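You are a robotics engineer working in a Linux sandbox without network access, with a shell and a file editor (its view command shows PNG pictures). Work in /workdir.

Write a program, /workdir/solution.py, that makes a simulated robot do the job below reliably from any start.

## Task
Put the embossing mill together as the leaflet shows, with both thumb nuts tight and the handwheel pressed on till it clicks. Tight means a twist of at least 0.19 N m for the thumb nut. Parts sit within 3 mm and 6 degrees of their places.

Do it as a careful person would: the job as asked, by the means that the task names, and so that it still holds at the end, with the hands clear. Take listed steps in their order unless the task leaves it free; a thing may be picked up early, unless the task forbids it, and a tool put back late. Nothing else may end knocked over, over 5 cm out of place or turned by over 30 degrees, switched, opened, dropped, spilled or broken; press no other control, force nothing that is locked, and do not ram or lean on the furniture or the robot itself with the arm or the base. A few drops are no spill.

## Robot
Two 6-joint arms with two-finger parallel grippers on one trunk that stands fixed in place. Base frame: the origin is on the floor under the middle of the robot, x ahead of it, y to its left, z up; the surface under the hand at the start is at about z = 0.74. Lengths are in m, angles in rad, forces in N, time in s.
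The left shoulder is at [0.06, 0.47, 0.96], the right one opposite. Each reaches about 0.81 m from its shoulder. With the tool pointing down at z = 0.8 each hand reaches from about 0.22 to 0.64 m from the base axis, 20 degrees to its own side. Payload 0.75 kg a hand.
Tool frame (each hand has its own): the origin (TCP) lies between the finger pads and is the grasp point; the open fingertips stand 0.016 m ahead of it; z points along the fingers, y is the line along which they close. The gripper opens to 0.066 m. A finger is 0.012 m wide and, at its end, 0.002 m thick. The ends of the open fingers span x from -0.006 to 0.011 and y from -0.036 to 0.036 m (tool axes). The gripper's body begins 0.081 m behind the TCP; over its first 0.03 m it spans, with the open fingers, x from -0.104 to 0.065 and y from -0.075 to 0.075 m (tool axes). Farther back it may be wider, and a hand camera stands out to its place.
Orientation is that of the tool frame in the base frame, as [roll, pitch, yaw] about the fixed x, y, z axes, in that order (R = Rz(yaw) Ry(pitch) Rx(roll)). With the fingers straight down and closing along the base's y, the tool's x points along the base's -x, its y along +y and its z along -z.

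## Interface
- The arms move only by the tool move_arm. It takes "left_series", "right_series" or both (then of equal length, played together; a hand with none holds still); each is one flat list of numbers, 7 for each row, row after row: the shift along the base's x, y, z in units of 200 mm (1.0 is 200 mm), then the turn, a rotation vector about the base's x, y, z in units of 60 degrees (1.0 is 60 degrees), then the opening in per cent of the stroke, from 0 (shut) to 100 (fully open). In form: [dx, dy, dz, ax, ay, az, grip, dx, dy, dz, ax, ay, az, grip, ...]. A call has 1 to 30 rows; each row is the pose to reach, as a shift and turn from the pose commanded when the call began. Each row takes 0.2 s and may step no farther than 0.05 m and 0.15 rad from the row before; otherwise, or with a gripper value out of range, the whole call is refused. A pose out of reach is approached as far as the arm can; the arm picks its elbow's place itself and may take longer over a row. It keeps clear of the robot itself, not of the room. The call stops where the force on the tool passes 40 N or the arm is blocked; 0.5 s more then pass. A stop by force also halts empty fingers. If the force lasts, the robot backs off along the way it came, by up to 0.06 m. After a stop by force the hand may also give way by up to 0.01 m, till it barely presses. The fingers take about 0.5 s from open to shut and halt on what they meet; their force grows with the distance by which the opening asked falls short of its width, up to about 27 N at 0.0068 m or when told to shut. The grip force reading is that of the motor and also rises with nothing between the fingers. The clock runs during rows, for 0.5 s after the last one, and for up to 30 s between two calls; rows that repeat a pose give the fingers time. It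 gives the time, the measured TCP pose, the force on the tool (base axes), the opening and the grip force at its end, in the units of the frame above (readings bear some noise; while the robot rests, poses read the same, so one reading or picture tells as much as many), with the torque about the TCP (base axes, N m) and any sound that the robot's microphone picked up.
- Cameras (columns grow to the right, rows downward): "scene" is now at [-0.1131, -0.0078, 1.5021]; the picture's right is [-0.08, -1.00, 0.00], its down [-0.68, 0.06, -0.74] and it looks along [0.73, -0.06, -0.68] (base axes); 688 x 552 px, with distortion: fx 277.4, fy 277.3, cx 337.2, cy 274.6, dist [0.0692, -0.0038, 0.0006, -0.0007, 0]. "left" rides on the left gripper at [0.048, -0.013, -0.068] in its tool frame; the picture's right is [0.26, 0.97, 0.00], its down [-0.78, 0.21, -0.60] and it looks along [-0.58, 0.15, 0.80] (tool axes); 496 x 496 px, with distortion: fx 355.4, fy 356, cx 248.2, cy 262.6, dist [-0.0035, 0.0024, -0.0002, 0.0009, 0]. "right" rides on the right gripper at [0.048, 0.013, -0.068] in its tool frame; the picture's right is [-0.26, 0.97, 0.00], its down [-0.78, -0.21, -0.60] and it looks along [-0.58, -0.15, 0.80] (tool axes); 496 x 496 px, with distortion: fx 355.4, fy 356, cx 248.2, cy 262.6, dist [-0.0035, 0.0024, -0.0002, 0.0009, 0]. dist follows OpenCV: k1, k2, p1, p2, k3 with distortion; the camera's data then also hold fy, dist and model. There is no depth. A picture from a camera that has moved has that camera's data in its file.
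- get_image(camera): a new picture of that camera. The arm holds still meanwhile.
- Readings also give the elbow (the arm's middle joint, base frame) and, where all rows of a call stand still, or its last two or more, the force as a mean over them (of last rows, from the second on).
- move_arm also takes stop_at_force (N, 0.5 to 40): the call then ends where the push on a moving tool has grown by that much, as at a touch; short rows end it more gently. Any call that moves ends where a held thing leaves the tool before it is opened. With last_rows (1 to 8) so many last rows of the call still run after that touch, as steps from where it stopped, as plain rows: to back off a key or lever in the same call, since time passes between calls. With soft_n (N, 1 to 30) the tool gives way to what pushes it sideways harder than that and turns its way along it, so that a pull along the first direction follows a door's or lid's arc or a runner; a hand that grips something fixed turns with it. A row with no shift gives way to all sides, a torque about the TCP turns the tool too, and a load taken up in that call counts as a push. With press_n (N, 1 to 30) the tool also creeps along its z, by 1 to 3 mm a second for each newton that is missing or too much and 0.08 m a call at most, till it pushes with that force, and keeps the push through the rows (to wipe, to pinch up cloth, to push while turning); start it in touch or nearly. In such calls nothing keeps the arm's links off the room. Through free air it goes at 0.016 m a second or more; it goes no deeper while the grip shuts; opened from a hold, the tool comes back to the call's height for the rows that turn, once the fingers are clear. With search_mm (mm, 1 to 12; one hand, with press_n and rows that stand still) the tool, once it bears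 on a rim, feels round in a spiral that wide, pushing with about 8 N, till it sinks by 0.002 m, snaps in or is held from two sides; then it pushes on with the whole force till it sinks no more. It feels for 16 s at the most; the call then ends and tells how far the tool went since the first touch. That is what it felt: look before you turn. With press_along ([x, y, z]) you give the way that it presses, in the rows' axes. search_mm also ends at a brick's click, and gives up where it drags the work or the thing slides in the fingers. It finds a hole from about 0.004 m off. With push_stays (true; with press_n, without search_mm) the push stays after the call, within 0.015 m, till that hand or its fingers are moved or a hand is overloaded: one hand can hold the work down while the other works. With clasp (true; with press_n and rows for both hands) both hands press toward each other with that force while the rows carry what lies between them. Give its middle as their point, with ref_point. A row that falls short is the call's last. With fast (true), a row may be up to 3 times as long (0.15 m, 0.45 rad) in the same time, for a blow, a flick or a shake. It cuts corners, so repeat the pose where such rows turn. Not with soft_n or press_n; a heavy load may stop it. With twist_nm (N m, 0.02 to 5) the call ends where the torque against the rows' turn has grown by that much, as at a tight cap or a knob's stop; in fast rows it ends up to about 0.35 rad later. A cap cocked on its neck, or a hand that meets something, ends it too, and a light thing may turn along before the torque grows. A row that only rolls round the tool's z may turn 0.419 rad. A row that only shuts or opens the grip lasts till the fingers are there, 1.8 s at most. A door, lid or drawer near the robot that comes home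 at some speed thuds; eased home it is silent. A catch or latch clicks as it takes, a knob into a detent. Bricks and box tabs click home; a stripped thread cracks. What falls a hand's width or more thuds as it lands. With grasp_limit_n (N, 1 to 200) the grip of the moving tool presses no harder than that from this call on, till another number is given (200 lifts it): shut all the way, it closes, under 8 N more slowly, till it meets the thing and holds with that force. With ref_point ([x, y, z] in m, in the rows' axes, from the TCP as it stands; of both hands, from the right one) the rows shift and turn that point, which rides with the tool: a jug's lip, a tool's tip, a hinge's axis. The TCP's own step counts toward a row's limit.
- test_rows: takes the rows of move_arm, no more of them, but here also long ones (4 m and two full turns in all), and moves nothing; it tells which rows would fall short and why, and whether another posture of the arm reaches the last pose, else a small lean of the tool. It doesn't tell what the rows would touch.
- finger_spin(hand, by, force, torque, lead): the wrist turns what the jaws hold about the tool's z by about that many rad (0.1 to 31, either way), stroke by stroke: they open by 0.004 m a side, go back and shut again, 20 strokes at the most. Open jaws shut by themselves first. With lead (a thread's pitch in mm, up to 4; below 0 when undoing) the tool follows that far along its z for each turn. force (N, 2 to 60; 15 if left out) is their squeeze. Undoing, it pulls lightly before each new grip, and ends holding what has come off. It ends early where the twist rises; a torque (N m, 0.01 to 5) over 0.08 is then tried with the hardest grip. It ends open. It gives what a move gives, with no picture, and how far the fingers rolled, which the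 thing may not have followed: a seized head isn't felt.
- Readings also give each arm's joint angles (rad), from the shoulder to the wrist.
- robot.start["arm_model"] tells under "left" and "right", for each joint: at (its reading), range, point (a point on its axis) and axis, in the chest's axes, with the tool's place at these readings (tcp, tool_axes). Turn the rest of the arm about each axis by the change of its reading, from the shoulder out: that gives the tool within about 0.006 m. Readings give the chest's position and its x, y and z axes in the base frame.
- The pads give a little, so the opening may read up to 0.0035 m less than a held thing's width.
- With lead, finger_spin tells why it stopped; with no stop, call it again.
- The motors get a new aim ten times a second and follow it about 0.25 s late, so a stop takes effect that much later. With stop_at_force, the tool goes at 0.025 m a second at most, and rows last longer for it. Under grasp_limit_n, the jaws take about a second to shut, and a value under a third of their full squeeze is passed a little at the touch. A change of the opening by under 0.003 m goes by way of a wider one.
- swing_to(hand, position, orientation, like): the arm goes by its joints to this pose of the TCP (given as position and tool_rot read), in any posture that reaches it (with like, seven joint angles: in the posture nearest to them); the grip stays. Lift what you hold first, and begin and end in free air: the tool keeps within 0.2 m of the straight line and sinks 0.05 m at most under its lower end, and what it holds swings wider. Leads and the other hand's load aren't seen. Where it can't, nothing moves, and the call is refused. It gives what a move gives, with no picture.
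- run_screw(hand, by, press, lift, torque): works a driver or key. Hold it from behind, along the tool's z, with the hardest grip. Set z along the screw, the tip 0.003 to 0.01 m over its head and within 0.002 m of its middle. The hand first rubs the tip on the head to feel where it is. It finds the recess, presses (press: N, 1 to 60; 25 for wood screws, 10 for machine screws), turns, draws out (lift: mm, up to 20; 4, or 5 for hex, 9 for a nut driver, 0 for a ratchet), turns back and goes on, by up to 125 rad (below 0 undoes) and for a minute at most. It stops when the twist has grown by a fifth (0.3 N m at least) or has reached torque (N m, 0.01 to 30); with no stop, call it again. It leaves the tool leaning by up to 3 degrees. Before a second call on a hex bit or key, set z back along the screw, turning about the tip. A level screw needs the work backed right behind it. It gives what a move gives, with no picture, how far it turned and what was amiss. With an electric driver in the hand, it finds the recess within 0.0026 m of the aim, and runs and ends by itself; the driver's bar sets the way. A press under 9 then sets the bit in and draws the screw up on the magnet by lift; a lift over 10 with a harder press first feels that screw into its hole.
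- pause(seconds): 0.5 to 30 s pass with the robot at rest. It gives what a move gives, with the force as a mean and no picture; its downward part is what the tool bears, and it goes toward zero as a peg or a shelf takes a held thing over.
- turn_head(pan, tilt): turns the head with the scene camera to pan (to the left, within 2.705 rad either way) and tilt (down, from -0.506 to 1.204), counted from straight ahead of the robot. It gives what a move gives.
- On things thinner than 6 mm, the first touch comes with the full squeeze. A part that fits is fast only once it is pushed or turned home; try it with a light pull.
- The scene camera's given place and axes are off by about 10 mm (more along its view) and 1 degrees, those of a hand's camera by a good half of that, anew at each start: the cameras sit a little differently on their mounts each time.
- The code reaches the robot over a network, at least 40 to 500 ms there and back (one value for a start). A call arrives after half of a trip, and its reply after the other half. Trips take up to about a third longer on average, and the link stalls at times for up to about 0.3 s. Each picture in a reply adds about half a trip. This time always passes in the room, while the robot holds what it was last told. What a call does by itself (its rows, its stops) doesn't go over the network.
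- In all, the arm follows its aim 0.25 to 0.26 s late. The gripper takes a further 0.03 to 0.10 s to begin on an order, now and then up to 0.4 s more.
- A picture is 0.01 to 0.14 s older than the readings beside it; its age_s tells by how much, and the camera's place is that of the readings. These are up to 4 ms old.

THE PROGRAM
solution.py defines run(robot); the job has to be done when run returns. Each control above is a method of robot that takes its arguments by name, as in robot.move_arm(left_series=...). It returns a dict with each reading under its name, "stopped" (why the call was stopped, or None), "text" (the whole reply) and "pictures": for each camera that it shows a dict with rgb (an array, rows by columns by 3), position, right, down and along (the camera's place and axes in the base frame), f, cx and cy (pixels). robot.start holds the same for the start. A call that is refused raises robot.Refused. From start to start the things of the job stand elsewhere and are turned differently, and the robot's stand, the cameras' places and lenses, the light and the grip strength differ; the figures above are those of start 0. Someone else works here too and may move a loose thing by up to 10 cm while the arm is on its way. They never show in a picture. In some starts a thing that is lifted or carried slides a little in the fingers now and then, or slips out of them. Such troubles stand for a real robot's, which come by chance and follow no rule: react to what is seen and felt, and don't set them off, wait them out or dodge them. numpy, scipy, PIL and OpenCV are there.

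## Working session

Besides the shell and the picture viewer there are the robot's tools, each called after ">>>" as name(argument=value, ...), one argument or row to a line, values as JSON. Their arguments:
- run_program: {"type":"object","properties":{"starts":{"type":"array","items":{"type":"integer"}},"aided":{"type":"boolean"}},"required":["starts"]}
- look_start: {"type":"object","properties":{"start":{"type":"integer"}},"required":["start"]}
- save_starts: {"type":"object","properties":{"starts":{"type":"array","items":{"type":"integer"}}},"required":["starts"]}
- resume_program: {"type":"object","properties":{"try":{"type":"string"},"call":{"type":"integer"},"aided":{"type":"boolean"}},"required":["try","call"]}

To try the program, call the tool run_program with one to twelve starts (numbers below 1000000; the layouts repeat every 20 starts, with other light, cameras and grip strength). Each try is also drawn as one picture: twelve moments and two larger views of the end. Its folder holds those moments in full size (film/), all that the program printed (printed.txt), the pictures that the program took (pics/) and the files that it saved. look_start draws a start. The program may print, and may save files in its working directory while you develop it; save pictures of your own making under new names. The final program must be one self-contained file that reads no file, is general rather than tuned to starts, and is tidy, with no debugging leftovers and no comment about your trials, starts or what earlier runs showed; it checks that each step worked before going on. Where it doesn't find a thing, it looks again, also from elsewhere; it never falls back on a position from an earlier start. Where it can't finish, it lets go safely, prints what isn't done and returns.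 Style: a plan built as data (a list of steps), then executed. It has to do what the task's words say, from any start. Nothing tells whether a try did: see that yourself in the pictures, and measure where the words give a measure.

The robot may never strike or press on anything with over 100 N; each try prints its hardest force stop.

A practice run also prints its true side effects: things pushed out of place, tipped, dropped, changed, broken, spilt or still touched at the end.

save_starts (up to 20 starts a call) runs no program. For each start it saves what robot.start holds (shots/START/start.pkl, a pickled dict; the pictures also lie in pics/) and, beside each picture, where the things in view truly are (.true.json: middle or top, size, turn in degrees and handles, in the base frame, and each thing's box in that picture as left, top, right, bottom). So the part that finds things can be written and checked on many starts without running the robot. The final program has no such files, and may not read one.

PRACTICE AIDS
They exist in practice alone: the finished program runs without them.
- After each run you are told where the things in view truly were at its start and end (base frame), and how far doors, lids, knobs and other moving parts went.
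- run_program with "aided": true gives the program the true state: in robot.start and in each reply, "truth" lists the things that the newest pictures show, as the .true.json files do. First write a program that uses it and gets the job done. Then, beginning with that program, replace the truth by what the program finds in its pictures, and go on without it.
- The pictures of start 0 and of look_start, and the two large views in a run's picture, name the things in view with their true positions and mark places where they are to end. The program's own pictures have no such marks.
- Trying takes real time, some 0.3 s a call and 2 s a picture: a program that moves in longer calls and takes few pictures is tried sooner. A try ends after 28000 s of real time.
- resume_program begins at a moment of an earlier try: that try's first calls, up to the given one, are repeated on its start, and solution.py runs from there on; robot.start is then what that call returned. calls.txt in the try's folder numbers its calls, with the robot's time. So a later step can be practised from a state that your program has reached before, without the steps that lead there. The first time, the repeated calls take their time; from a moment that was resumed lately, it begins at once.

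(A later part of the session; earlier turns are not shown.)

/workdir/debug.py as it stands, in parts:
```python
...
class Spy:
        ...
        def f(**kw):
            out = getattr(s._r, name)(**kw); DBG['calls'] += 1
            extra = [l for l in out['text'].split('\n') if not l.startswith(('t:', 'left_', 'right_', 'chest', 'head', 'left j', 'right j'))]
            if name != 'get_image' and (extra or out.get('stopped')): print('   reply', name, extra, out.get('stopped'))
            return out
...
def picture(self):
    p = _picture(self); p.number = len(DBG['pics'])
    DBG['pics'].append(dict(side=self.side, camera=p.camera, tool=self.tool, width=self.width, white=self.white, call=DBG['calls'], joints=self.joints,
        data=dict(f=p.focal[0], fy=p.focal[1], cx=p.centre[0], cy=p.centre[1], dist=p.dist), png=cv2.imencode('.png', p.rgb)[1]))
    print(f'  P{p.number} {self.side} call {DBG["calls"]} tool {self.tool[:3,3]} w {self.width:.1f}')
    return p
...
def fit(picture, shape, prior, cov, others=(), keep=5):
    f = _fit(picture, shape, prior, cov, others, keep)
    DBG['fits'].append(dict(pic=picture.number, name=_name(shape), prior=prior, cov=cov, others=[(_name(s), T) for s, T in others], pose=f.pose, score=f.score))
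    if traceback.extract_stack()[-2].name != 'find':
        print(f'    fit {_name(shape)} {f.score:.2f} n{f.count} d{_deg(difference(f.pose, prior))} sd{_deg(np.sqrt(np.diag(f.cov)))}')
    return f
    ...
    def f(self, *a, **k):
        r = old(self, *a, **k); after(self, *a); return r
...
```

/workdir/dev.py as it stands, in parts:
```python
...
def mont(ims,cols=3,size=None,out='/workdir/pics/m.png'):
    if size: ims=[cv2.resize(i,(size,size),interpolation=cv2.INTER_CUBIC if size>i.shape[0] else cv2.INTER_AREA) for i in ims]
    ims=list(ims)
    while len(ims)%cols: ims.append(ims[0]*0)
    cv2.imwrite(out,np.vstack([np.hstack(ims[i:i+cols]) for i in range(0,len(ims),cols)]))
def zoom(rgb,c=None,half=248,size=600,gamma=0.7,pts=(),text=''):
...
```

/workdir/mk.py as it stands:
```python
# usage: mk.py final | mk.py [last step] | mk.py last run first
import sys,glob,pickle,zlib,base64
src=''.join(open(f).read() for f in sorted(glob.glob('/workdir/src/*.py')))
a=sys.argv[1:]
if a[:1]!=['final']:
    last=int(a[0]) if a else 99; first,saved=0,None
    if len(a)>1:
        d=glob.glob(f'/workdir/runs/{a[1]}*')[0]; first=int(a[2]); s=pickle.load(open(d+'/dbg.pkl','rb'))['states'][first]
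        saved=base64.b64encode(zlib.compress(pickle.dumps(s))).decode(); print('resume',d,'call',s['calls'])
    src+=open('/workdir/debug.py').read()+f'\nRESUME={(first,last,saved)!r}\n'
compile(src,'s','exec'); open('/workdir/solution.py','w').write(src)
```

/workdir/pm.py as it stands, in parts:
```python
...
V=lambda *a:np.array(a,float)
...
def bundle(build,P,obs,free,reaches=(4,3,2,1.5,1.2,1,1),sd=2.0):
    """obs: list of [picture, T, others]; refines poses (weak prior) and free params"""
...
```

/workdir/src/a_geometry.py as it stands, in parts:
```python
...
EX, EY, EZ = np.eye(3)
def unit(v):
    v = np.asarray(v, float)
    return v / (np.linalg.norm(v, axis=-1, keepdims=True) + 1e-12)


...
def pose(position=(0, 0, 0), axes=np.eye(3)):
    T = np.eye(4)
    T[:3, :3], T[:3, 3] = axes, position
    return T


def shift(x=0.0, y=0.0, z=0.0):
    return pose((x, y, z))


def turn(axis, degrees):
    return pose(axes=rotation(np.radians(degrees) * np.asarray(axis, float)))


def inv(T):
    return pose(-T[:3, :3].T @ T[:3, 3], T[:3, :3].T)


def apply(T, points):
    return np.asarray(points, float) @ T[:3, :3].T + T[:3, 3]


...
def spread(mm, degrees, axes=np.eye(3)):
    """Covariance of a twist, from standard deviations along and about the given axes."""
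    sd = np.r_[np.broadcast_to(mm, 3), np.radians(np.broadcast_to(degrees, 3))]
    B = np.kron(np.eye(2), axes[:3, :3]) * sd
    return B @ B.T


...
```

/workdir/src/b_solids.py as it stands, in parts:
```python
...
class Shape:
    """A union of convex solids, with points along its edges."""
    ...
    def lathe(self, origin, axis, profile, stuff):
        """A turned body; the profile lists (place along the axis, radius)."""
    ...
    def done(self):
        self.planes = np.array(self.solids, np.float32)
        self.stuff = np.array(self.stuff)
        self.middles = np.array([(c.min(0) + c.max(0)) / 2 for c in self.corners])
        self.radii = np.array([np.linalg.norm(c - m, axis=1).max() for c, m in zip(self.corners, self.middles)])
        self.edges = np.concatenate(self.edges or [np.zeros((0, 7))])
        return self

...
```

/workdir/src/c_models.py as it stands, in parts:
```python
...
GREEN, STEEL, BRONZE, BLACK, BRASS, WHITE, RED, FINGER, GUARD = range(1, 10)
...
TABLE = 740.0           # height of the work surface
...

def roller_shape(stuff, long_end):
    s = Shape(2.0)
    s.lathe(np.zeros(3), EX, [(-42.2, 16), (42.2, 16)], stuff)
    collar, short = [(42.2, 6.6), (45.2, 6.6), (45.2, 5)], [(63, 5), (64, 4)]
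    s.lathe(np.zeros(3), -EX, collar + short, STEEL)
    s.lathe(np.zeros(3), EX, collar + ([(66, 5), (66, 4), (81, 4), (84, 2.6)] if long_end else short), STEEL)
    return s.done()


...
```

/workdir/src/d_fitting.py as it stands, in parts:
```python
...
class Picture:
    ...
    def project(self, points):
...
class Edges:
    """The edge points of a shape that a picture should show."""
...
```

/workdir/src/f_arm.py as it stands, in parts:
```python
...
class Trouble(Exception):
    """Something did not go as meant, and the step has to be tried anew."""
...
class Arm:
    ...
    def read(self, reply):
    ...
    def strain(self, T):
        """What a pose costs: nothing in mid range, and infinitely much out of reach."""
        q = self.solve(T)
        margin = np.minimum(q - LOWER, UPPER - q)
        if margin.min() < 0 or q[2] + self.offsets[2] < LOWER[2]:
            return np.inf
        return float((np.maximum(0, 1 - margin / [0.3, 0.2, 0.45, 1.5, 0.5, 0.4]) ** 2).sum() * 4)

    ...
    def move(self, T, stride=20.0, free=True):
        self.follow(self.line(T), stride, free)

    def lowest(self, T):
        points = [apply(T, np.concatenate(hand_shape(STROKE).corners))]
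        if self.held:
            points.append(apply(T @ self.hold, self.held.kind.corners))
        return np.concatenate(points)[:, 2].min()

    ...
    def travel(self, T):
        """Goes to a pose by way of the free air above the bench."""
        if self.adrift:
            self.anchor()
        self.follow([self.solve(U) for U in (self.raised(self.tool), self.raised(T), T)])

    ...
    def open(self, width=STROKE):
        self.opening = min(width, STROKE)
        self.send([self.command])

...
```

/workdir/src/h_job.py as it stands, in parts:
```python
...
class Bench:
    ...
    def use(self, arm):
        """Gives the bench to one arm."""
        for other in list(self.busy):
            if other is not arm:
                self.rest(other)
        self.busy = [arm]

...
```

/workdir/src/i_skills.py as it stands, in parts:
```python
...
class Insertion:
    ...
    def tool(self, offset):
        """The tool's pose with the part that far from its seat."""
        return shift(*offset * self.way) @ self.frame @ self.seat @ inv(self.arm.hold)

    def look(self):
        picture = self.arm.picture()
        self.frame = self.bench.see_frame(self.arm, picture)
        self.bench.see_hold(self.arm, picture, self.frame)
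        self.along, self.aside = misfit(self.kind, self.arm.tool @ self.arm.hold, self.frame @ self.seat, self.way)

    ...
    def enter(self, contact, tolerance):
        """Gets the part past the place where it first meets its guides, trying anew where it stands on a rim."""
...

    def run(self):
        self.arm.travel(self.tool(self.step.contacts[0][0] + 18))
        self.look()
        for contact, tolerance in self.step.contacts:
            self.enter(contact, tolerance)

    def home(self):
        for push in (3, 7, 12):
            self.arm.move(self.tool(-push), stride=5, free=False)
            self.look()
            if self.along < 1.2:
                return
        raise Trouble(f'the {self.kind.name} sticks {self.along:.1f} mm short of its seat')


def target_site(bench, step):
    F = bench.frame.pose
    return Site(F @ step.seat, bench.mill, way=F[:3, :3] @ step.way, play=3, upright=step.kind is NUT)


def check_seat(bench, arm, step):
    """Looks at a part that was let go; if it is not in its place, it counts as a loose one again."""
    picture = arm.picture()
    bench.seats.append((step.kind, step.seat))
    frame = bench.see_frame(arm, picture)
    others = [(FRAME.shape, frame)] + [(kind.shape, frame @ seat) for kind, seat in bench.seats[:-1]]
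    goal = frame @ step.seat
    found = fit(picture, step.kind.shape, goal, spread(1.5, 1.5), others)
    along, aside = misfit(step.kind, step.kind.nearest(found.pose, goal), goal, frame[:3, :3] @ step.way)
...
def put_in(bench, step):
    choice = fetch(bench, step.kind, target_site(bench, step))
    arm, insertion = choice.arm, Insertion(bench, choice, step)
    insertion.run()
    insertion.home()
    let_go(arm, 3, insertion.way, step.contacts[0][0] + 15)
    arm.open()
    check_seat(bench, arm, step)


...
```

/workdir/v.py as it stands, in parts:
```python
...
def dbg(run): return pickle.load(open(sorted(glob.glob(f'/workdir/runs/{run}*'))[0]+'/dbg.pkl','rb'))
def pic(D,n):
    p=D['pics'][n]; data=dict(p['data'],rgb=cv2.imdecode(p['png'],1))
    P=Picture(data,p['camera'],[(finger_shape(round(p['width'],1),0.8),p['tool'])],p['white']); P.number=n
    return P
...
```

View /workdir/pics/m.png

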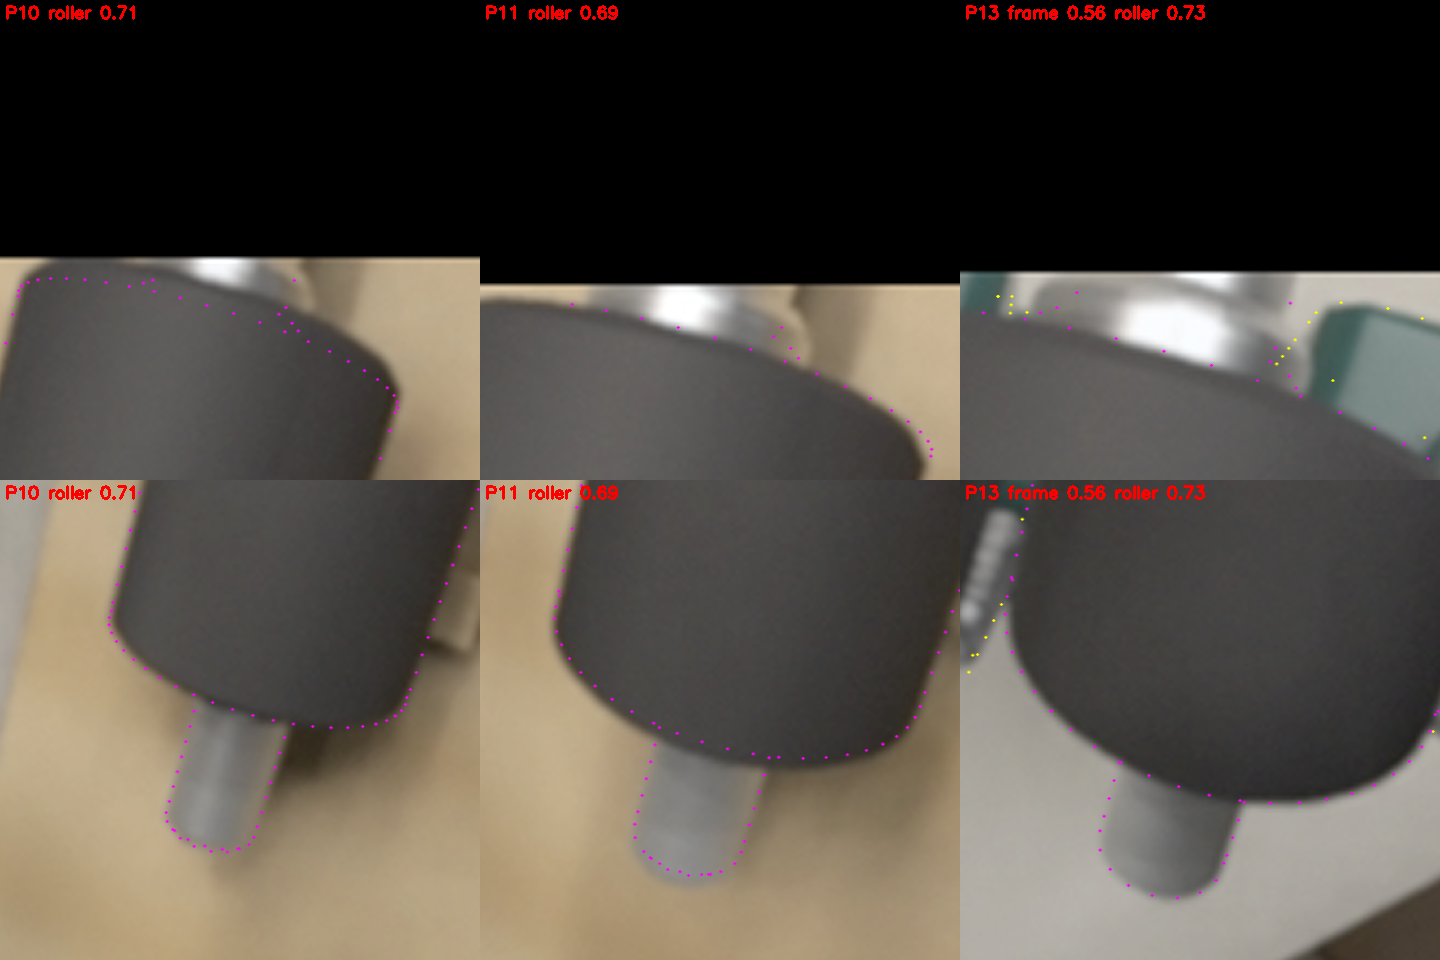

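```bash
cd /workdir && cat pm.py; ls runs/0{08,09,10,11}*/ | head -40; cat base.py | head -80
```

```text
# parametric models for measuring
from dev import *
import dev
V=lambda *a:np.array(a,float)
def frame(p):
    s=Shape(2.5)
    s.box((-p['bx'],p['bx']),(-p['by'],p['by']),(0,p['base']),GREEN)
    for sx in(-1,1):
        x=sx*p['hx']; xs=(x-p['ht'],x+p['ht'])
        s.box(xs,(-p['hy'],p['hy']),(p['base'],p['floor']),GREEN)
        for sy in(-1,1):
            s.box(xs,(sy*p['notch'],sy*p['hy']),(p['floor'],p['step']),GREEN)
            s.box(xs,(sy*p['slot'],sy*p['hy']),(p['step'],p['top']-p['ch']),GREEN)
            s.box(xs,(sy*p['slot'],sy*p['hy']),(p['top']-p['ch'],p['top']),GREEN,top=(xs,(sy*(p['slot']+p['cw']),sy*p['hy'])))
            o=V(sx*p['px'],sy*p['py'],0)
            s.lathe(o,EZ,[(p['base'],p['pr']),(p['pz'],p['pr'])],GREEN)
            s.lathe(o,EZ,[(p['pz'],p['qr']),(p['qz']-2.5,p['qr']),(p['qz'],p['qr']-1.3)],STEEL)
        s.lathe(V(x,-p['sy'],0),EZ,[(p['top'],p['dr']),(p['dz']-2.5,p['dr']),(p['dz'],p['dr']-1.3)],STEEL)
        s.lathe(V(x,p['sy'],0),EZ,[(p['top'],p['sr']),(p['sz']-1,p['sr']),(p['sz'],p['sr']-0.8)],STEEL)
    return s.done()
FR=dict(bx=75,by=86,base=10,hx=56,ht=7,hy=32,floor=28,notch=5.5,step=36,slot=10,top=92,ch=3,cw=3,px=16,py=47,pr=8,pz=44,qr=2.6,qz=51,sy=22,dr=3,dz=101,sr=3,sz=114)
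def show(pic,shape,T,others=(),half=None,size=600,text='',gamma=0.7):
    e=Edges(pic,shape,T,others); px=pic.project(apply(T,e.points)) if len(e.points) else np.zeros((0,2))
    c=None if half is None else pic.project(T[:3,3])
    return zoom(pic.rgb,c,half or 248,size,gamma,[(px,(0,255,255))],text)
def bundle(build,P,obs,free,reaches=(4,3,2,1.5,1.2,1,1),sd=2.0):
    """obs: list of [picture, T, others]; refines poses (weak prior) and free params"""
    P=dict(P); P0=dict(P)
    for reach in reaches:
        s=build(P); ds=[]
        for k in free:
            for eps in(0.003,-0.003):
                t=build({**P,k:P[k]+eps})
                if len(t.outline(V(100,200,300))[0])==len(s.outline(V(100,200,300))[0]): break
            ds.append((t,eps))
        n=len(free); H=np.eye(n)/sd**2; g=np.array([P0[k]-P[k] for k in free])/sd**2; back=[];sc=[]
        for o in obs:
            pic,T,others=o[:3]
            e=Edges(pic,s,T,others)
            if len(e.points)<20: back.append(None); continue
            px,nr,rate=e.linearise(T); off,clear=e.match(px,nr,reach)
            J=np.einsum('ni,nik->nk',nr,rate); eye=apply(inv(T),pic.eye)
            D=np.array([((pic.project(apply(T,t.outline(eye)[0][e.index]))-px)*nr).sum(1)/eps for t,eps in ds]).T
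            w=e.weight*clear/(1+(off/(0.6*reach))**2)**2*0.35
            A=J.T@(J*w[:,None])+np.linalg.inv(spread(5,3)); B=J.T@(D*w[:,None]); a=J.T@(w*off)
            H+=D.T@(D*w[:,None])-B.T@np.linalg.solve(A,B); g+=D.T@(w*off)-B.T@np.linalg.solve(A,a); back.append((A,B,a))
            sc.append((clear*np.exp(-.5*(off/.9)**2))@e.weight/e.weight.sum())
        d=np.linalg.solve(H,g)
        for k,x in zip(free,d): P[k]+=x
        for o,b in zip(obs,back):
            if b: o[1]=nudged(o[1],np.linalg.solve(b[0],b[2]-b[1]@d))
    print('score',np.round(sc,2))
    print({k:round(float(P[k]),2) for k in P},'sd',np.sqrt(np.diag(np.linalg.inv(H))))
    return P
def fingers(w):
    s=Shape()
    for sg in(1,-1):
        def sec(z,x0,x1,y0,y1): return [(x0,sg*(w/2+y0),z),(x1,sg*(w/2+y0),z),(x1,sg*(w/2+y1),z),(x0,sg*(w/2+y1),z)]
        a,b,c=sec(16.3,-2.5,7.8,-0.6,2.5),sec(-35,-22,18,4.8,26),sec(-52,-28,25,6,28)
        s.loft(a,b,GUARD,False); s.loft(b,c,GUARD,False); s.loft(c,sec(-75,-28,22,8,28),GUARD,False)
    return s.done()
M,CAMFIT,_=pickle.load(open('/workdir/mount.pkl','rb'))
def picture(d,start=0):
    h=d['cam']; pic=Picture(d['pic'])
    tool=pic.camera@inv(M[h]); mount=shift(2.6)@nudged(M[h],CAMFIT[start,h])
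    pic.camera=tool@mount; pic.tool=tool; pic.fingers=[(fingers(d[h+'_grip_width']*1000),tool)]
    return pic
def planar(x,y,z,yaw): return shift(x,y,z)@turn(EZ,yaw)

def merge(items):
    s=Shape(); s.edges=[]
    for t,T in items:
        R=T[:3,:3]
        for pl,st,c in zip(t.planes,t.stuff,t.corners):
            n=pl[:,:3]@R.T; s.solids.append(np.c_[n,pl[:,3]+n@T[:3,3]]); s.stuff.append(st); s.corners.append(apply(T,c))
        s.edges.append(np.c_[apply(T,t.edges[:,:3]),t.edges[:,3:6]@R.T,t.edges[:,6]])
        s.cones+=[(apply(T,a),apply(T,b),r0,r1) for a,b,r0,r1 in t.cones]
    return s.done()
def flanges(s,p,h,stuff):
    for sx in(-1,1):
        for sy in(-1,1):
            xs=(sx*p['fi'],sx*p['fo']); ys=(sy*p['fy'],sy*p['fw'])
            s.box(xs,ys,(p['ft'],h),stuff); s.box((sx*p['fb'],sx*p['fo']),ys,(0,p['ft']),stuff,top=(xs,ys))
def bearing(p):
    s=Shape(); flanges(s,p,p['bh'],BRONZE); X=(-p['bx'],p['bx'])
    s.box(X,(-p['by'],p['by']),(p['b0'],p['b1']),BRONZE)
    for sy in(-1,1):
        ys=(sy*p['bn'],sy*p['by'])
        s.box(X,ys,(p['b1'],p['b2']),BRONZE); s.box(X,ys,(p['b2'],p['b3']),BRONZE,top=(X,(sy*p['bc'],sy*p['by'])))
    return s.done()
def block(p):
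    s=Shape(); flanges(s,p,p['kh'],BLACK); X=(-p['bx'],p['bx'])
    s.box(X,(-p['by'],p['by']),(p['k1'],p['k2']),BLACK)
    for sy in(-1,1):
        s.box(X,(sy*p['kn'],sy*p['by']),(p['k0'],p['k1']),BLACK)
    return s.done()
def plate(hx,hy,c,h,holes,r,stuff):
    s=Shape(); o=[(hx,hy-c),(hx-c,hy),(c-hx,hy),(-hx,hy-c),(-hx,c-hy),(c-hx,-hy),(hx-c,-hy),(hx,c-hy)]
    s.loft([(x,y,0) for x,y in o],[(x,y,h) for x,y in o],stuff)
    for x,y in holes: s.circle((x,y,h),EZ,r,True)
    return s.done()
def bar(p): return plate(p['ax'],p['ay'],p['ac'],p['ah'],[(0,-p['as']),(0,p['as'])],p['ar'],STEEL)
def table(p): return plate(p['tx'],p['ty'],p['tc'],p['th'],[(-p['ts'],p['to']),(p['ts'],p['to'])],p['tr'],WHITE)
def nut(p):
    s=Shape(); s.lathe(V(0,0,0),EZ,[(0,p['nr']),(p['nh'],p['nr'])],BRASS); s.circle((0,0,p['nh']),EZ,p['ni'],True); return s.done()
def wheel(p):
    s=Shape(); s.lathe(V(0,0,0),EX,[(0,p['wh']),(p['w1'],p['wh']),(p['w1'],p['wr']),(p['w2'],p['wr'])],RED); s.circle((0,0,0),EX,p['wi'],True); return s.done()
def roller(p,brass):
    s=Shape(); o=V(0,0,0); L=p['rl']
    s.lathe(o,EX,[(-L,p['rr']),(L,p['rr'])],BRASS if brass else BLACK)
    for sg in(-1,1):
        pr=[(L,p['cr']),(p['cl'],p['cr']),(p['cl'],p['xr'])]
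        pr+=[(p['l1'],p['xr']),(p['l1'],p['lr']),(p['l2'],p['lr']),(p['l3'],p['lt'])] if brass and sg>0 else [(p['xl']-1,p['xr']),(p['xl'],p['xr']-1)]
        s.lathe(o,sg*EX,pr,STEEL)
    return s.done()
PB=dict(fi=7.5,fo=10.5,fy=7.5,fw=15,ft=4,fb=9.5,bh=27,bx=7,by=10,b0=5,b1=19,b2=25,b3=27,bn=5.5,bc=7.5,kh=23,k0=3,k1=7,k2=23,kn=5.5,
 ax=8,ay=32,ac=2,ah=8,ar=3.7,nr=12.4,nh=15,ni=3.2,wh=9,w1=7,w2=23,wr=25.5,wi=4.2,**{'as':22})
PR=dict(tx=29,ty=28,tc=1.5,th=8,ts=16,to=0,tr=3.3,rl=42,rr=16,cr=7.5,cl=46,xr=5,xl=64,l1=66,lr=4,l2=80,l3=84,lt=2.5)
def fing(p,w):
    s=Shape(1.0)
    for sg in(1,-1):
        def sec(z,k): return np.array([(p['a'+k],sg*(w/2+p['i'+k]),z),(p['b'+k],sg*(w/2+p['i'+k]),z),(p['b'+k],sg*(w/2+p['o'+k]),z),(p['a'+k],sg*(w/2+p['o'+k]),z)])
        a,b=sec(16,'0'),sec(-35,'2')
        s.loft(a,b,FINGER,False)
        for i in range(4): s.line(a[i-1],a[i]); s.line(a[i],a[i]+0.85*(b[i]-a[i]))
    return s.done()
runs/008_start0/:
calls.txt
film
film.png
pics
printed.txt
solution.py

runs/009_start0/:
calls.txt
film
film.png
pics
printed.txt
solution.py

runs/010_start0/:
calls.txt
film
film.png
pics
printed.txt
solution.py

runs/011_start0/:
calls.txt
film
film.png
log.pkl
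pics
printed.txt
solution.py
import numpy as np, cv2, pickle
from scipy.spatial.transform import Rotation as Rot
np.set_printoptions(precision=4,suppress=True,linewidth=160)
DOWN=np.array([[-1.,0,0],[0,1,0],[0,0,-1]])
def rz(d): return Rot.from_euler('z',d,degrees=True).as_matrix()
def ry(d): return Rot.from_euler('y',d,degrees=True).as_matrix()
def rx(d): return Rot.from_euler('x',d,degrees=True).as_matrix()
def unit(v): v=np.array(v,float); return v/np.linalg.norm(v)
SH={'left':np.array([0.06,0.47,0.96]),'right':np.array([0.06,-0.47,0.96])}
L1=np.hypot(0.0596,0.3);A1=np.arctan2(0.0596,0.3);L2=0.3;L3=0.1998
LIM=np.array([[-3.05433, 3.05433], [-1.81514, 1.22173], [0.03491, 3.10669], [-3.05433, 3.05433], [-1.8326, 2.19911], [-3.05433, 3.05433]])
def ik(h,p,R):
    w=np.array(p)-L3*R[:,2]-SH[h]; D=np.linalg.norm(w)
    if D>L1+L2-1e-4: return None
    q0=np.arctan2(w[1],w[0]); r=np.hypot(w[0],w[1])
    e=np.arccos((D*D-L1*L1-L2*L2)/(2*L1*L2))
    a=np.arctan2(r,w[2])-np.arctan2(L2*np.sin(e),L1+L2*np.cos(e))
    q1=a-A1; q3=e+A1
    M=(rz(np.degrees(q0))@ry(np.degrees(q1+q3))).T@R
    q4,q5,q6=Rot.from_matrix(M).as_euler('ZYZ')
    if abs(q4)>np.pi/2+0.6: q4-=np.sign(q4)*np.pi; q5=-q5; q6-=np.sign(q6)*np.pi
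    s=1 if h=='right' else -1
    return np.array([s*q0,q1,q3,s*q4,q5,s*q6])
def reach(h,p,R): return np.linalg.norm(np.array(p)-L3*R[:,2]-SH[h])
CAM={'left':(np.array([0.048,-0.013,-0.068]),np.array([[0.26,0.97,0],[-0.78,0.21,-0.60],[-0.58,0.15,0.80]]).T),
     'right':(np.array([0.048,0.013,-0.068]),np.array([[-0.26,0.97,0],[-0.78,-0.21,-0.60],[-0.58,-0.15,0.80]]).T)}
CAM={h:(p,Rot.from_matrix(R).as_matrix()) for h,(p,R) in CAM.items()}
def look_pose(h,c,t,rolls=range(-180,180,10),lift=8,zmin=0.885):
    z=unit(np.array(t)-c); best=None
    for r in rolls:
        x=unit(np.cross(z,[0.3,0,1.])); Rc=np.array([x,np.cross(z,x),z]).T@rz(r)@rx(-lift)
        R=Rc@CAM[h][1].T; p=np.array(c)-R@CAM[h][0]
        q=ik(h,p,R)
        if q is None or (q<LIM[:,0]+.1).any() or (q>LIM[:,1]-.1).any(): continue
        if p[2]<zmin or (p-L3*R[:,2])[2]<0.92: continue
        cost=max(0,reach(h,p,R)-0.56)*50+abs(q[3])*.3+abs(q[5])*.1
        if best is None or cost<best[0]: best=(cost,p,R,q)
    return best
LOG=[]
class Bot:
    def __init__(s,robot):
        s.r=robot; s.last=robot.start
        s.cmd={h:s.pose(h) for h in('left','right')}
        s.grip={'left':100,'right':100}
    def pose(s,h):
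        return np.array(s.last[h+'_position']),Rot.from_euler('xyz',s.last[h+'_tool_rot']).as_matrix()
    def report(s,h):
        p,R=s.cmd[h]
        pm,Rm=s.pose(h)
        print(h,'cmd',np.round(p,4),'err mm',np.round((pm-p)*1e3,1),'deg',np.round(np.degrees(Rot.from_matrix(Rm@R.T).as_rotvec()),1),'F',s.last[h+'_contact_force'],'w',s.last[h+'_grip_width'],s.last['stopped'] or '',
          [l for l in s.last['text'].split('\n') if not l.startswith(('t:','left_','right_','chest','head','left joints','right joints'))])
    def swing(s,h,p,R):
        try:
            s.last=s.r.swing_to(hand=h,position=[float(x) for x in p],orientation=[float(x) for x in Rot.from_matrix(R).as_euler('xyz')])
        except s.r.Refused as e:
            print('refused',e); return False
        s.cmd[h]=(np.array(p),R); s.report(h); return True
    def move(s,h,p=None,R=None,grip=None,step=0.04,hold=0,**kw):
        p0,R0=s.cmd[h]
        p=p0 if p is None else np.array(p,float); R=R0 if R is None else R
        g=s.grip[h] if grip is None else grip
        d=p-p0; w=Rot.from_matrix(R@R0.T).as_rotvec()
        n=max(1,int(np.ceil(max(np.linalg.norm(d)/step,np.linalg.norm(w)/0.13))))
        rows=[]
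        for i in list(range(1,n+1))+[n]*hold:
            rows+=list(d*i/n/0.2)+list(w*i/n/np.radians(60))+[g]
        s.last=s.r.move_arm(**{h+'_series':[float(x) for x in rows]},**kw)
        s.cmd[h]=(p,R); s.grip[h]=g
        s.report(h)
        return s.last
    def shot(s,cam,tag=''):
        r=s.r.get_image(camera=cam)
        d={k:v for k,v in s.last.items() if k not in('pictures','text')}
        d.update({k:v for k,v in r.items() if k!='pictures'})
        d['pic']=r['pictures'][cam]; d['cam']=cam; d['tag']=tag
        LOG.append(d)
        return r
    def look(s,h,c,t,tag='',**kw):
        b=look_pose(h,np.array(c),t,**kw)
        if b is None: print('no pose',c,t); return
```

```bash
cd /workdir && python3 - <<'EOF'
s=open('mk.py').read()
s=s.replace("    src+=open('/workdir/debug.py').read()","    if len(a)>3: src+=open('/workdir/'+a[3]).read()+f'\\nPLAN[{first}].action=experiment\\n'\n    src+=open('/workdir/debug.py').read()")
open('mk.py','w').write(s)
EOF
cat > e1.py <<'EOF'

def peek(arm, point, eye, floor=TABLE+25):
    best=None
    z=unit(np.array(point)-eye)
    for r in range(0,360,10):
        x=unit(np.cross(z,[0.3,0.1,1.])); C=pose(eye,np.array([x,np.cross(z,x),z]).T)@turn(EZ,r)@turn(EX,-10)
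        T=C@inv(arm.mount); c=arm.strain(T)-(arm.lowest(T)-floor)/60
        if arm.lowest(T)>floor and c<np.inf and T[0,3]>230 and (best is None or c<best[0]): best=(c,T)
    if best is None: print('no view',point,eye); return
    arm.travel(best[1]); return arm.picture()
def experiment(bench, step):
    left=bench.arms[1]; bench.use(left)
    for t in [t for t in bench.loose if 'roller' in t.kind.name]:
        for sy in (-1,1):
            p=t.middle+sy*46*EY
            for e in ((-10,0,150),(-90,0,130),(-60,sy*60,140)):
                peek(left,p,p+e,TABLE+55)
        peek(left,t.middle,t.middle+(-60,0,180),TABLE+55)
EOF
python3 mk.py 2 013 2 e1.py
```

```text
resume /workdir/runs/013_start0 call 118
```

>>> resume_program(
  try="013_start0",
  call=118,
)

```text
start 0: the program ran to its end; ended at 364 s after 33 calls; force stops 0; side effects: none; picture: runs/014_start0/film.png
truly, at the start (base frame, m): mill frame middle [0.528, -0.072, 0.797], turned -82.0 degrees; rubber roller middle [0.676, 0.172, 0.764], turned -180.0 degrees; brass roller middle [0.606, 0.161, 0.764], turned -180.0 degrees; bronze bearing middle [0.495, -0.225, 0.762], turned -90.0 degrees; pressure block middle [0.495, -0.34, 0.76], turned -90.0 degrees; clamp bar middle [0.58, -0.23, 0.758], turned -90.0 degrees; feed table middle [0.509, 0.226, 0.758], turned -90.0 degrees; bronze bearing middle [0.495, -0.282, 0.762], turned -90.0 degrees; pressure block middle [0.495, -0.397, 0.76], turned -90.0 degrees; clamp bar middle [0.58, -0.285, 0.758], turned -90.0 degrees; feed table middle [0.509, 0.116, 0.758], turned -90.0 degrees; thumb nut middle [0.665, -0.232, 0.755], turned 90.0 degrees; thumb nut middle [0.665, -0.294, 0.755], turned 90.0 degrees; handwheel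 middle [0.619, -0.381, 0.774], turned 0.0 degrees; bearing board middle [0.58, -0.31, 0.749], turned -90.0 degrees; roller board middle [0.584, 0.171, 0.747], turned -90.0 degrees
truly, at the end (base frame, m): mill frame middle [0.322, -0.023, 0.797], turned -54.0 degrees; rubber roller middle [0.676, 0.172, 0.764], turned -180.0 degrees; brass roller middle [0.606, 0.161, 0.764], turned -180.0 degrees; bronze bearing middle [0.495, -0.225, 0.762], turned -90.0 degrees; pressure block middle [0.495, -0.34, 0.76], turned -90.0 degrees; clamp bar middle [0.58, -0.23, 0.758], turned -90.0 degrees; feed table middle [0.509, 0.226, 0.758], turned -90.0 degrees; bronze bearing middle [0.495, -0.282, 0.762], turned -90.0 degrees; pressure block middle [0.495, -0.397, 0.76], turned -90.0 degrees; clamp bar middle [0.58, -0.285, 0.758], turned -90.0 degrees; feed table middle [0.509, 0.116, 0.758], turned -90.0 degrees; thumb nut middle [0.665, -0.232, 0.755], turned 90.0 degrees; thumb nut middle [0.665, -0.294, 0.755], turned 90.0 degrees; handwheel middle [0.619, -0.381, 0.774], turned 0.0 degrees; roller board middle [0.584, 0.171, 0.747], turned -90.0 degrees; leaflet middle [0.836, 0.033, 0.873], turned -87.0 degrees
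=== step 2 rubber roller: call 118, 62 s real, 1 s cpu
      mv l c120 err [ 0.66 -1.51  1.85 -0.36 -0.12  0.18] F [-0.4, 1.0, 2.7] w 66.0
  P0 left call 121 tool [660.19 123.92 825.74] w 66.0
no view [677.1  123.48 761.79] [587.1  123.48 891.79]
no view [677.1  123.48 761.79] [617.1   63.48 901.79]
      mv l c122 err [-2.14  2.38 -2.41 -0.01  0.04  0.08] F [1.3, -0.7, 0.9] w 66.0
  P1 left call 123 tool [657.93 222.11 821.51] w 66.0
      mv l c125 err [ 1.22 -1.17  2.61  0.41 -0.12  0.07] F [0.2, 0.3, 1.7] w 66.0
  P2 left call 126 tool [642.93 226.41 826.15] w 66.0
      mv l c128 err [ 0.62  2.08  1.53 -0.37 -0.08  0.3 ] F [0.8, -0.6, 1.9] w 66.0
  P3 left call 129 tool [649.86 233.19 834.13] w 66.0
      mv l c130 err [-2.95 -3.7  -1.13  0.16  0.04 -0.12] F [1.0, -0.9, 1.6] w 66.0
  P4 left call 131 tool [632.79 156.06 854.94] w 66.0
      mv l c132 err [ 1.58  1.6   0.8  -0.18 -0.25 -0.27] F [1.1, -0.4, 2.3] w 66.0
  P5 left call 133 tool [594.15 117.54 823.64] w 66.0
      mv l c136 err [-0.35 -4.31  1.86 -0.32  0.11 -0.6 ] F [0.3, -0.3, 2.3] w 66.0
  P6 left call 137 tool [574.19 129.6  825.37] w 66.0
      mv l c138 err [ 1.86  1.92  0.28 -0.   -0.18  0.32] F [1.4, -0.5, 1.0] w 66.0
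  P7 left call 139 tool [574.8  108.21 828.03] w 66.0
      mv l c142 err [-2.84 -1.22  0.49 -0.25 -0.18 -0.32] F [-2.8, 1.5, 1.8] w 66.0
  P8 left call 143 tool [594.82 201.91 823.67] w 66.0
      mv l c145 err [ 2.04  0.27  1.78 -0.13  0.   -0.18] F [-0.4, -0.5, 1.6] w 66.0
  P9 left call 146 tool [579.23 222.77 827.13] w 66.0
      mv l c147 err [ 0.28 -0.14  1.65  0.12 -0.01  0.48] F [-0.3, 0.5, 1.7] w 66.0
  P10 left call 148 tool [591.5  238.59 834.27] w 66.0
      mv l c150 err [-0.61 -0.42  0.32 -0.3   0.16 -0.26] F [0.8, -2.2, 1.6] w 66.0
  P11 left call 151 tool [572.1  155.51 857.16] w 66.0
END 151 calls, 12 pictures, 99 s real, 1 s cpu
```

```bash
cd /workdir && python3 - <<'EOF'
from v import *
D=dbg('014')
ims=[]
for n in (0,1,2,5,8,7):
    P=pic(D,n); ims.append(zoom(P.rgb,(248,200),80,500,0.6))
mont(ims,3)
EOF
```

```text
(no output)
```

View /workdir/pics/m.png

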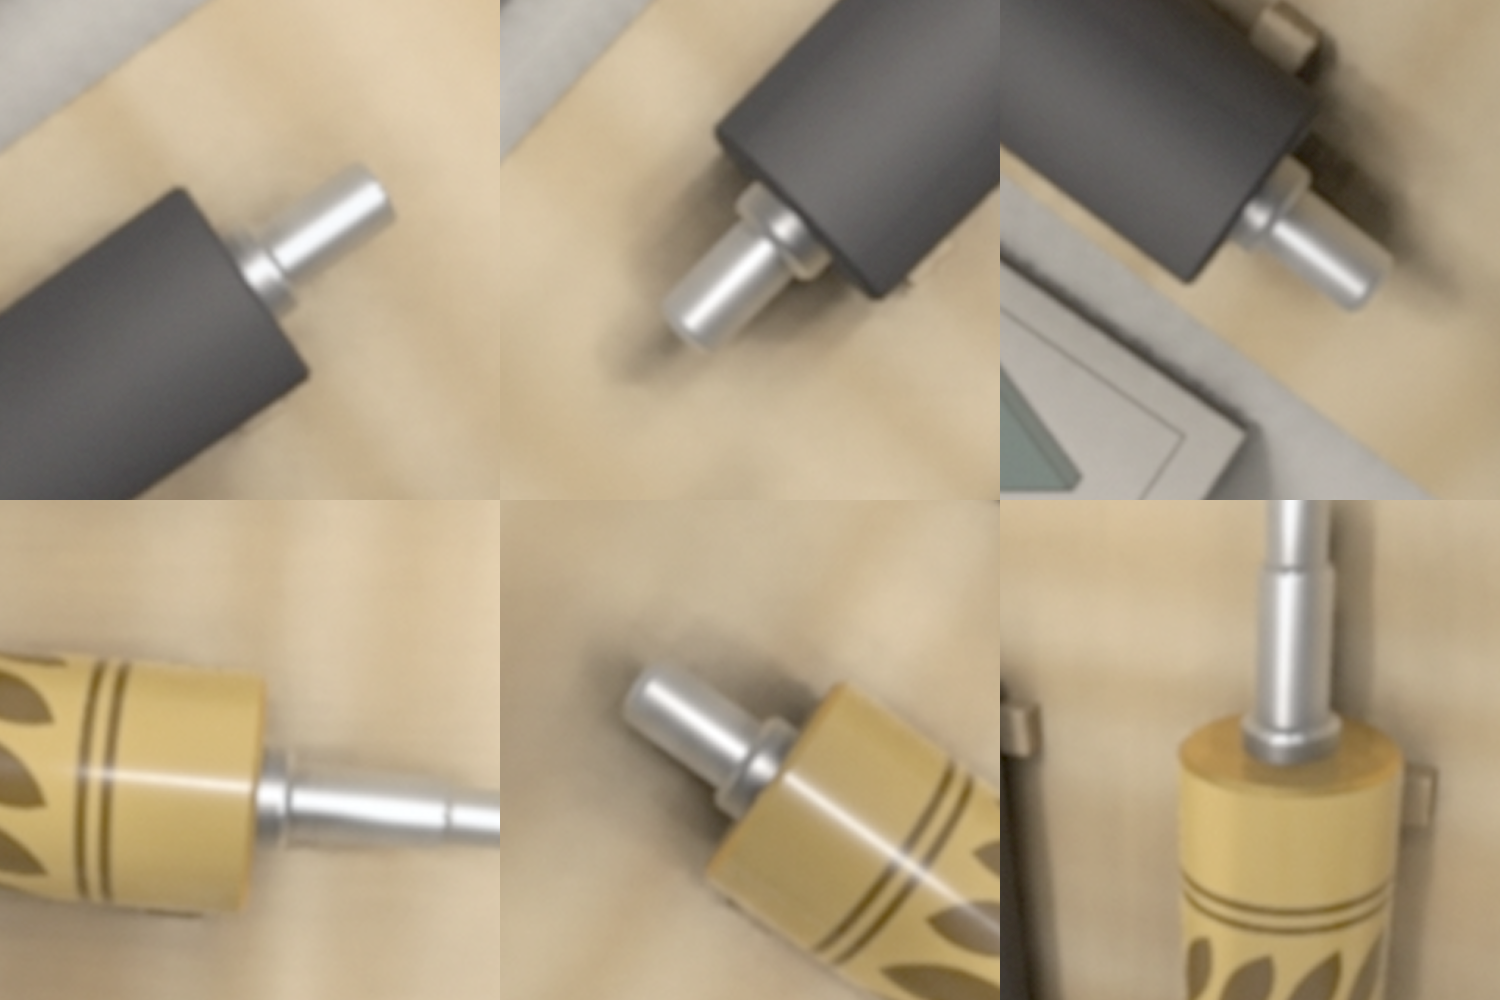

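```bash
cd /workdir && cat > t3.py <<'EOF'
from v import *
from pm import bundle,V
def roller(p,brass):
    s=Shape(1.0); o=V(0,0,0); L=p['rl']; c=p['rc']
    s.lathe(o,EX,[(-L,p['rr']-c),(-L+c,p['rr']),(L-c,p['rr']),(L,p['rr']-c)] if c else [(-L,p['rr']),(L,p['rr'])],BRASS if brass else BLACK)
    for sg in(-1,1):
        pr=[(L,p['cr']),(p['cl']-p['cc'],p['cr']),(p['cl'],p['cr']-p['cc']),(p['cl'],p['xr'])]
        pr+=[(p['l1'],p['xr']),(p['l1'],p['lr']),(p['l2'],p['lr']),(p['l3'],p['lt'])] if brass and sg>0 else [(p['xl']-.6,p['xr']),(p['xl'],p['xr']-.6)]
        s.lathe(o,sg*EX,pr,STEEL)
    return s.done()
P=dict(rl=42.4,rc=0,rr=16,cr=7,cl=47,cc=1,xr=5,xl=64,l1=68,lr=4,l2=81,l3=84,lt=2.6)
D=dbg('014'); ims=[]
for brass,T0,ns in ((0,shift(674,167,761)@turn(EZ,-90),range(0,5)),(1,shift(604,167,761)@turn(EZ,-90),range(5,12))):
    obs=[]
    for n in ns:
        p=pic(D,n); f=fit(p,roller(P,brass),T0,spread(4,1.5)); obs.append([p,f.pose,[]])
    if not brass:
        E=dbg('013')
        for n in (10,11,12): obs.append([pic(E,n),[f for f in E['fits'] if f['pic']==n][-1]['pose'],[]])
    Q=bundle(lambda q:roller(q,brass),P,obs,['rl','cr','cl','xr','xl']+(['l1','lr','l2','l3','lt'] if brass else []),reaches=(3,2,1.5,1.2,1,1))
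    print([o[1][:3,3] for o in obs])
    for o in (obs[:3] if not brass else [obs[0],obs[3],obs[2]]):
        e=Edges(o[0],roller(Q,brass),o[1]); ims.append(zoom(o[0].rgb,(248+40*(o is obs[0] and brass),200-30*(o is obs[2] and brass)),80,500,0.6,[(o[0].project(apply(o[1],e.points)),(255,0,255))]))
mont(ims,3)
EOF
python3 t3.py
```

```text
score [0.82 0.76 0.67 0.73 0.75 0.78 0.87 0.83]
{'rl': 42.83, 'rc': 0.0, 'rr': 16.0, 'cr': 7.13, 'cl': 47.44, 'cc': 1.0, 'xr': 5.02, 'xl': 64.49, 'l1': 68.0, 'lr': 4.0, 'l2': 81.0, 'l3': 84.0, 'lt': 2.6} sd [0.1  0.16 0.15 0.06 0.17]
[array([674.85, 167.04, 759.55]), array([673.9 , 168.24, 758.21]), array([674.97, 168.31, 758.25]), array([673.91, 165.25, 759.33]), array([674.31, 164.6 , 759.65]), array([673.59, 167.03, 759.46]), array([673.32, 166.28, 759.67]), array([670.25, 171.1 , 902.43])]
score [0.54 0.7  0.67 0.56 0.73 0.65 0.7 ]
{'rl': 42.4, 'rc': 0.0, 'rr': 16.0, 'cr': 6.94, 'cl': 47.2, 'cc': 1.0, 'xr': 5.01, 'xl': 63.61, 'l1': 67.56, 'lr': 3.96, 'l2': 81.35, 'l3': 84.13, 'lt': 2.47} sd [0.18 0.15 0.24 0.06 0.29 0.78 0.09 0.61 0.39 0.44]
[array([604.33, 165.82, 761.1 ]), array([602.86, 167.63, 762.02]), array([604.08, 166.61, 761.18]), array([603.99, 166.83, 760.97]), array([603.55, 168.49, 760.18]), array([604.41, 168.32, 758.97]), array([604.43, 166.04, 761.76])]
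```

View /workdir/pics/m.png

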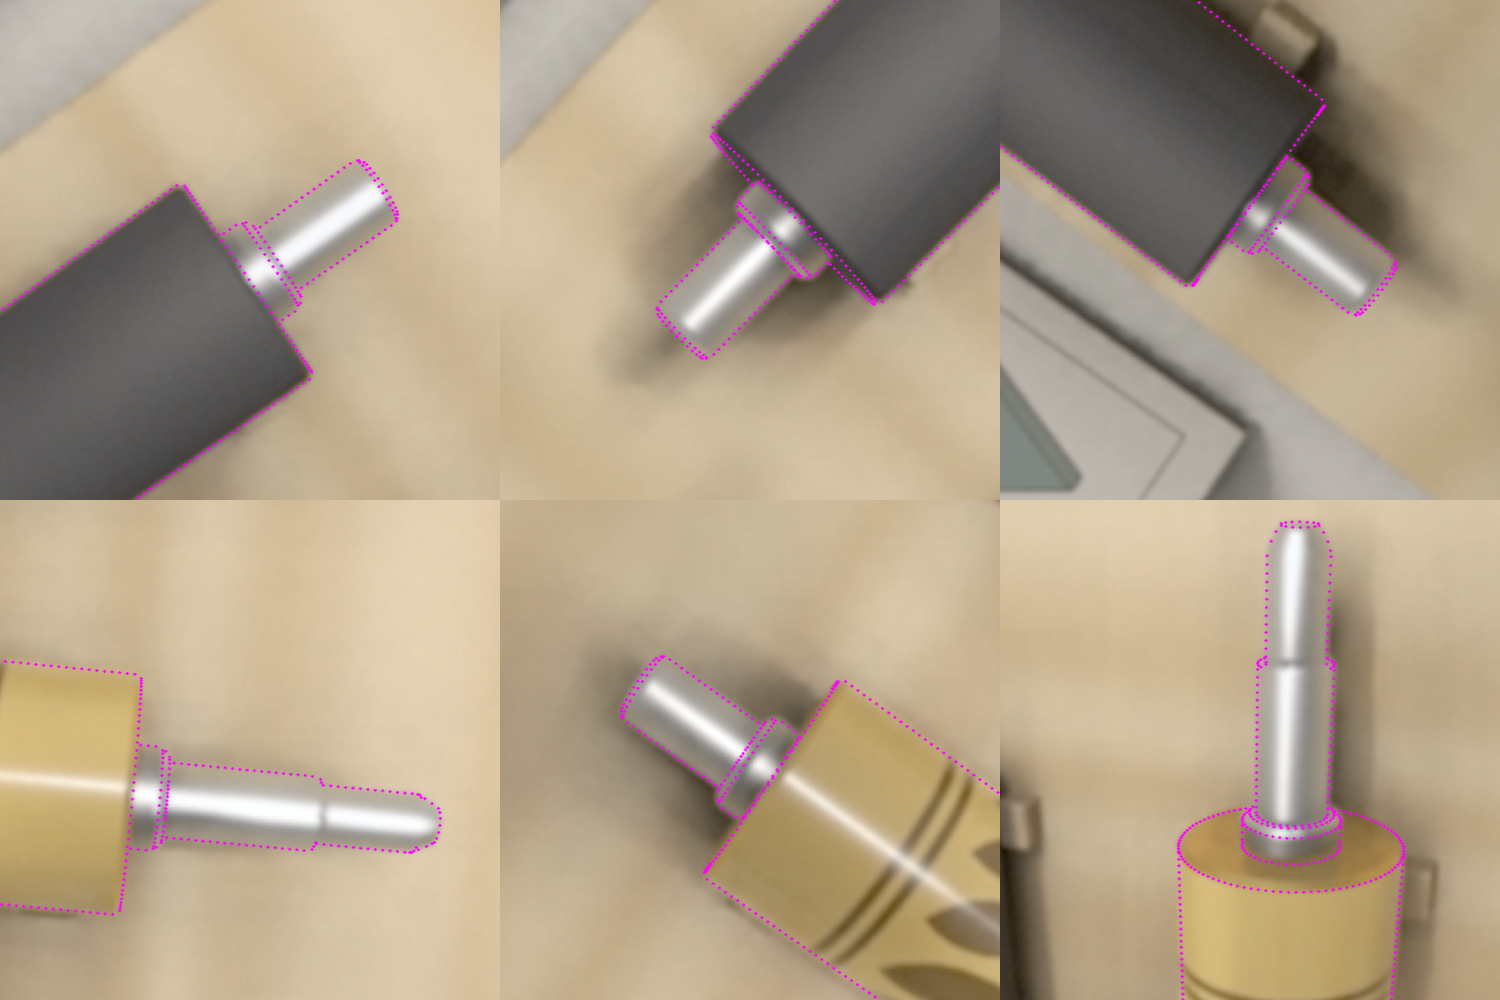

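```bash
cd /workdir && python3 - <<'EOF'
s=open('src/c_models.py').read()
s=s.replace("""    s.lathe(np.zeros(3), EX, [(-42.2, 16), (42.2, 16)], stuff)
    collar, short = [(42.2, 6.6), (45.2, 6.6), (45.2, 5)], [(63, 5), (64, 4)]""","""    s.lathe(np.zeros(3), EX, [(-42.5, 15.93), (42.5, 15.93)], stuff)
    collar, short = [(42.5, 7), (46, 7), (47, 6), (47, 5)], [(63.4, 5), (64, 4.4)]""")
s=s.replace("[(66, 5), (66, 4), (81, 4), (84, 2.6)]","[(68, 5), (68, 4), (81.2, 4), (84, 2.5)]").replace("""def roller_shape(stuff, long_end):
    s = Shape(2.0)""","""def roller_shape(stuff, long_end):
    s = Shape(1.5)""")
open('src/c_models.py','w').write(s)
s=open('src/i_skills.py').read()
a=s.index("    def run(self):"); b=s.index("def target_site")
s=s[:a]+'''    def home(self):
        for push in (3, 8):
            self.arm.move(self.tool(-push), stride=5, free=False)
            self.look()
            if self.along < 1.0:
                return True
        return False

    def run(self):
        self.arm.travel(self.tool(self.step.contacts[0][0] + 18))
        self.look()
        for contact in self.step.contacts:
            self.enter(*contact)
        for _ in range(4):
            if self.home():
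                return
            self.arm.move(self.tool(contact[0] + 9), stride=6, free=False)
            self.enter(*contact)
        raise Trouble(f'the {self.kind.name} sticks {self.along:.1f} mm short of its seat')


'''+s[b:]
s=s.replace("    insertion.run()\n    insertion.home()\n","    insertion.run()\n")
open('src/i_skills.py','w').write(s)
EOF
python3 mk.py 9 013 2
```

```text
resume /workdir/runs/013_start0 call 118
```

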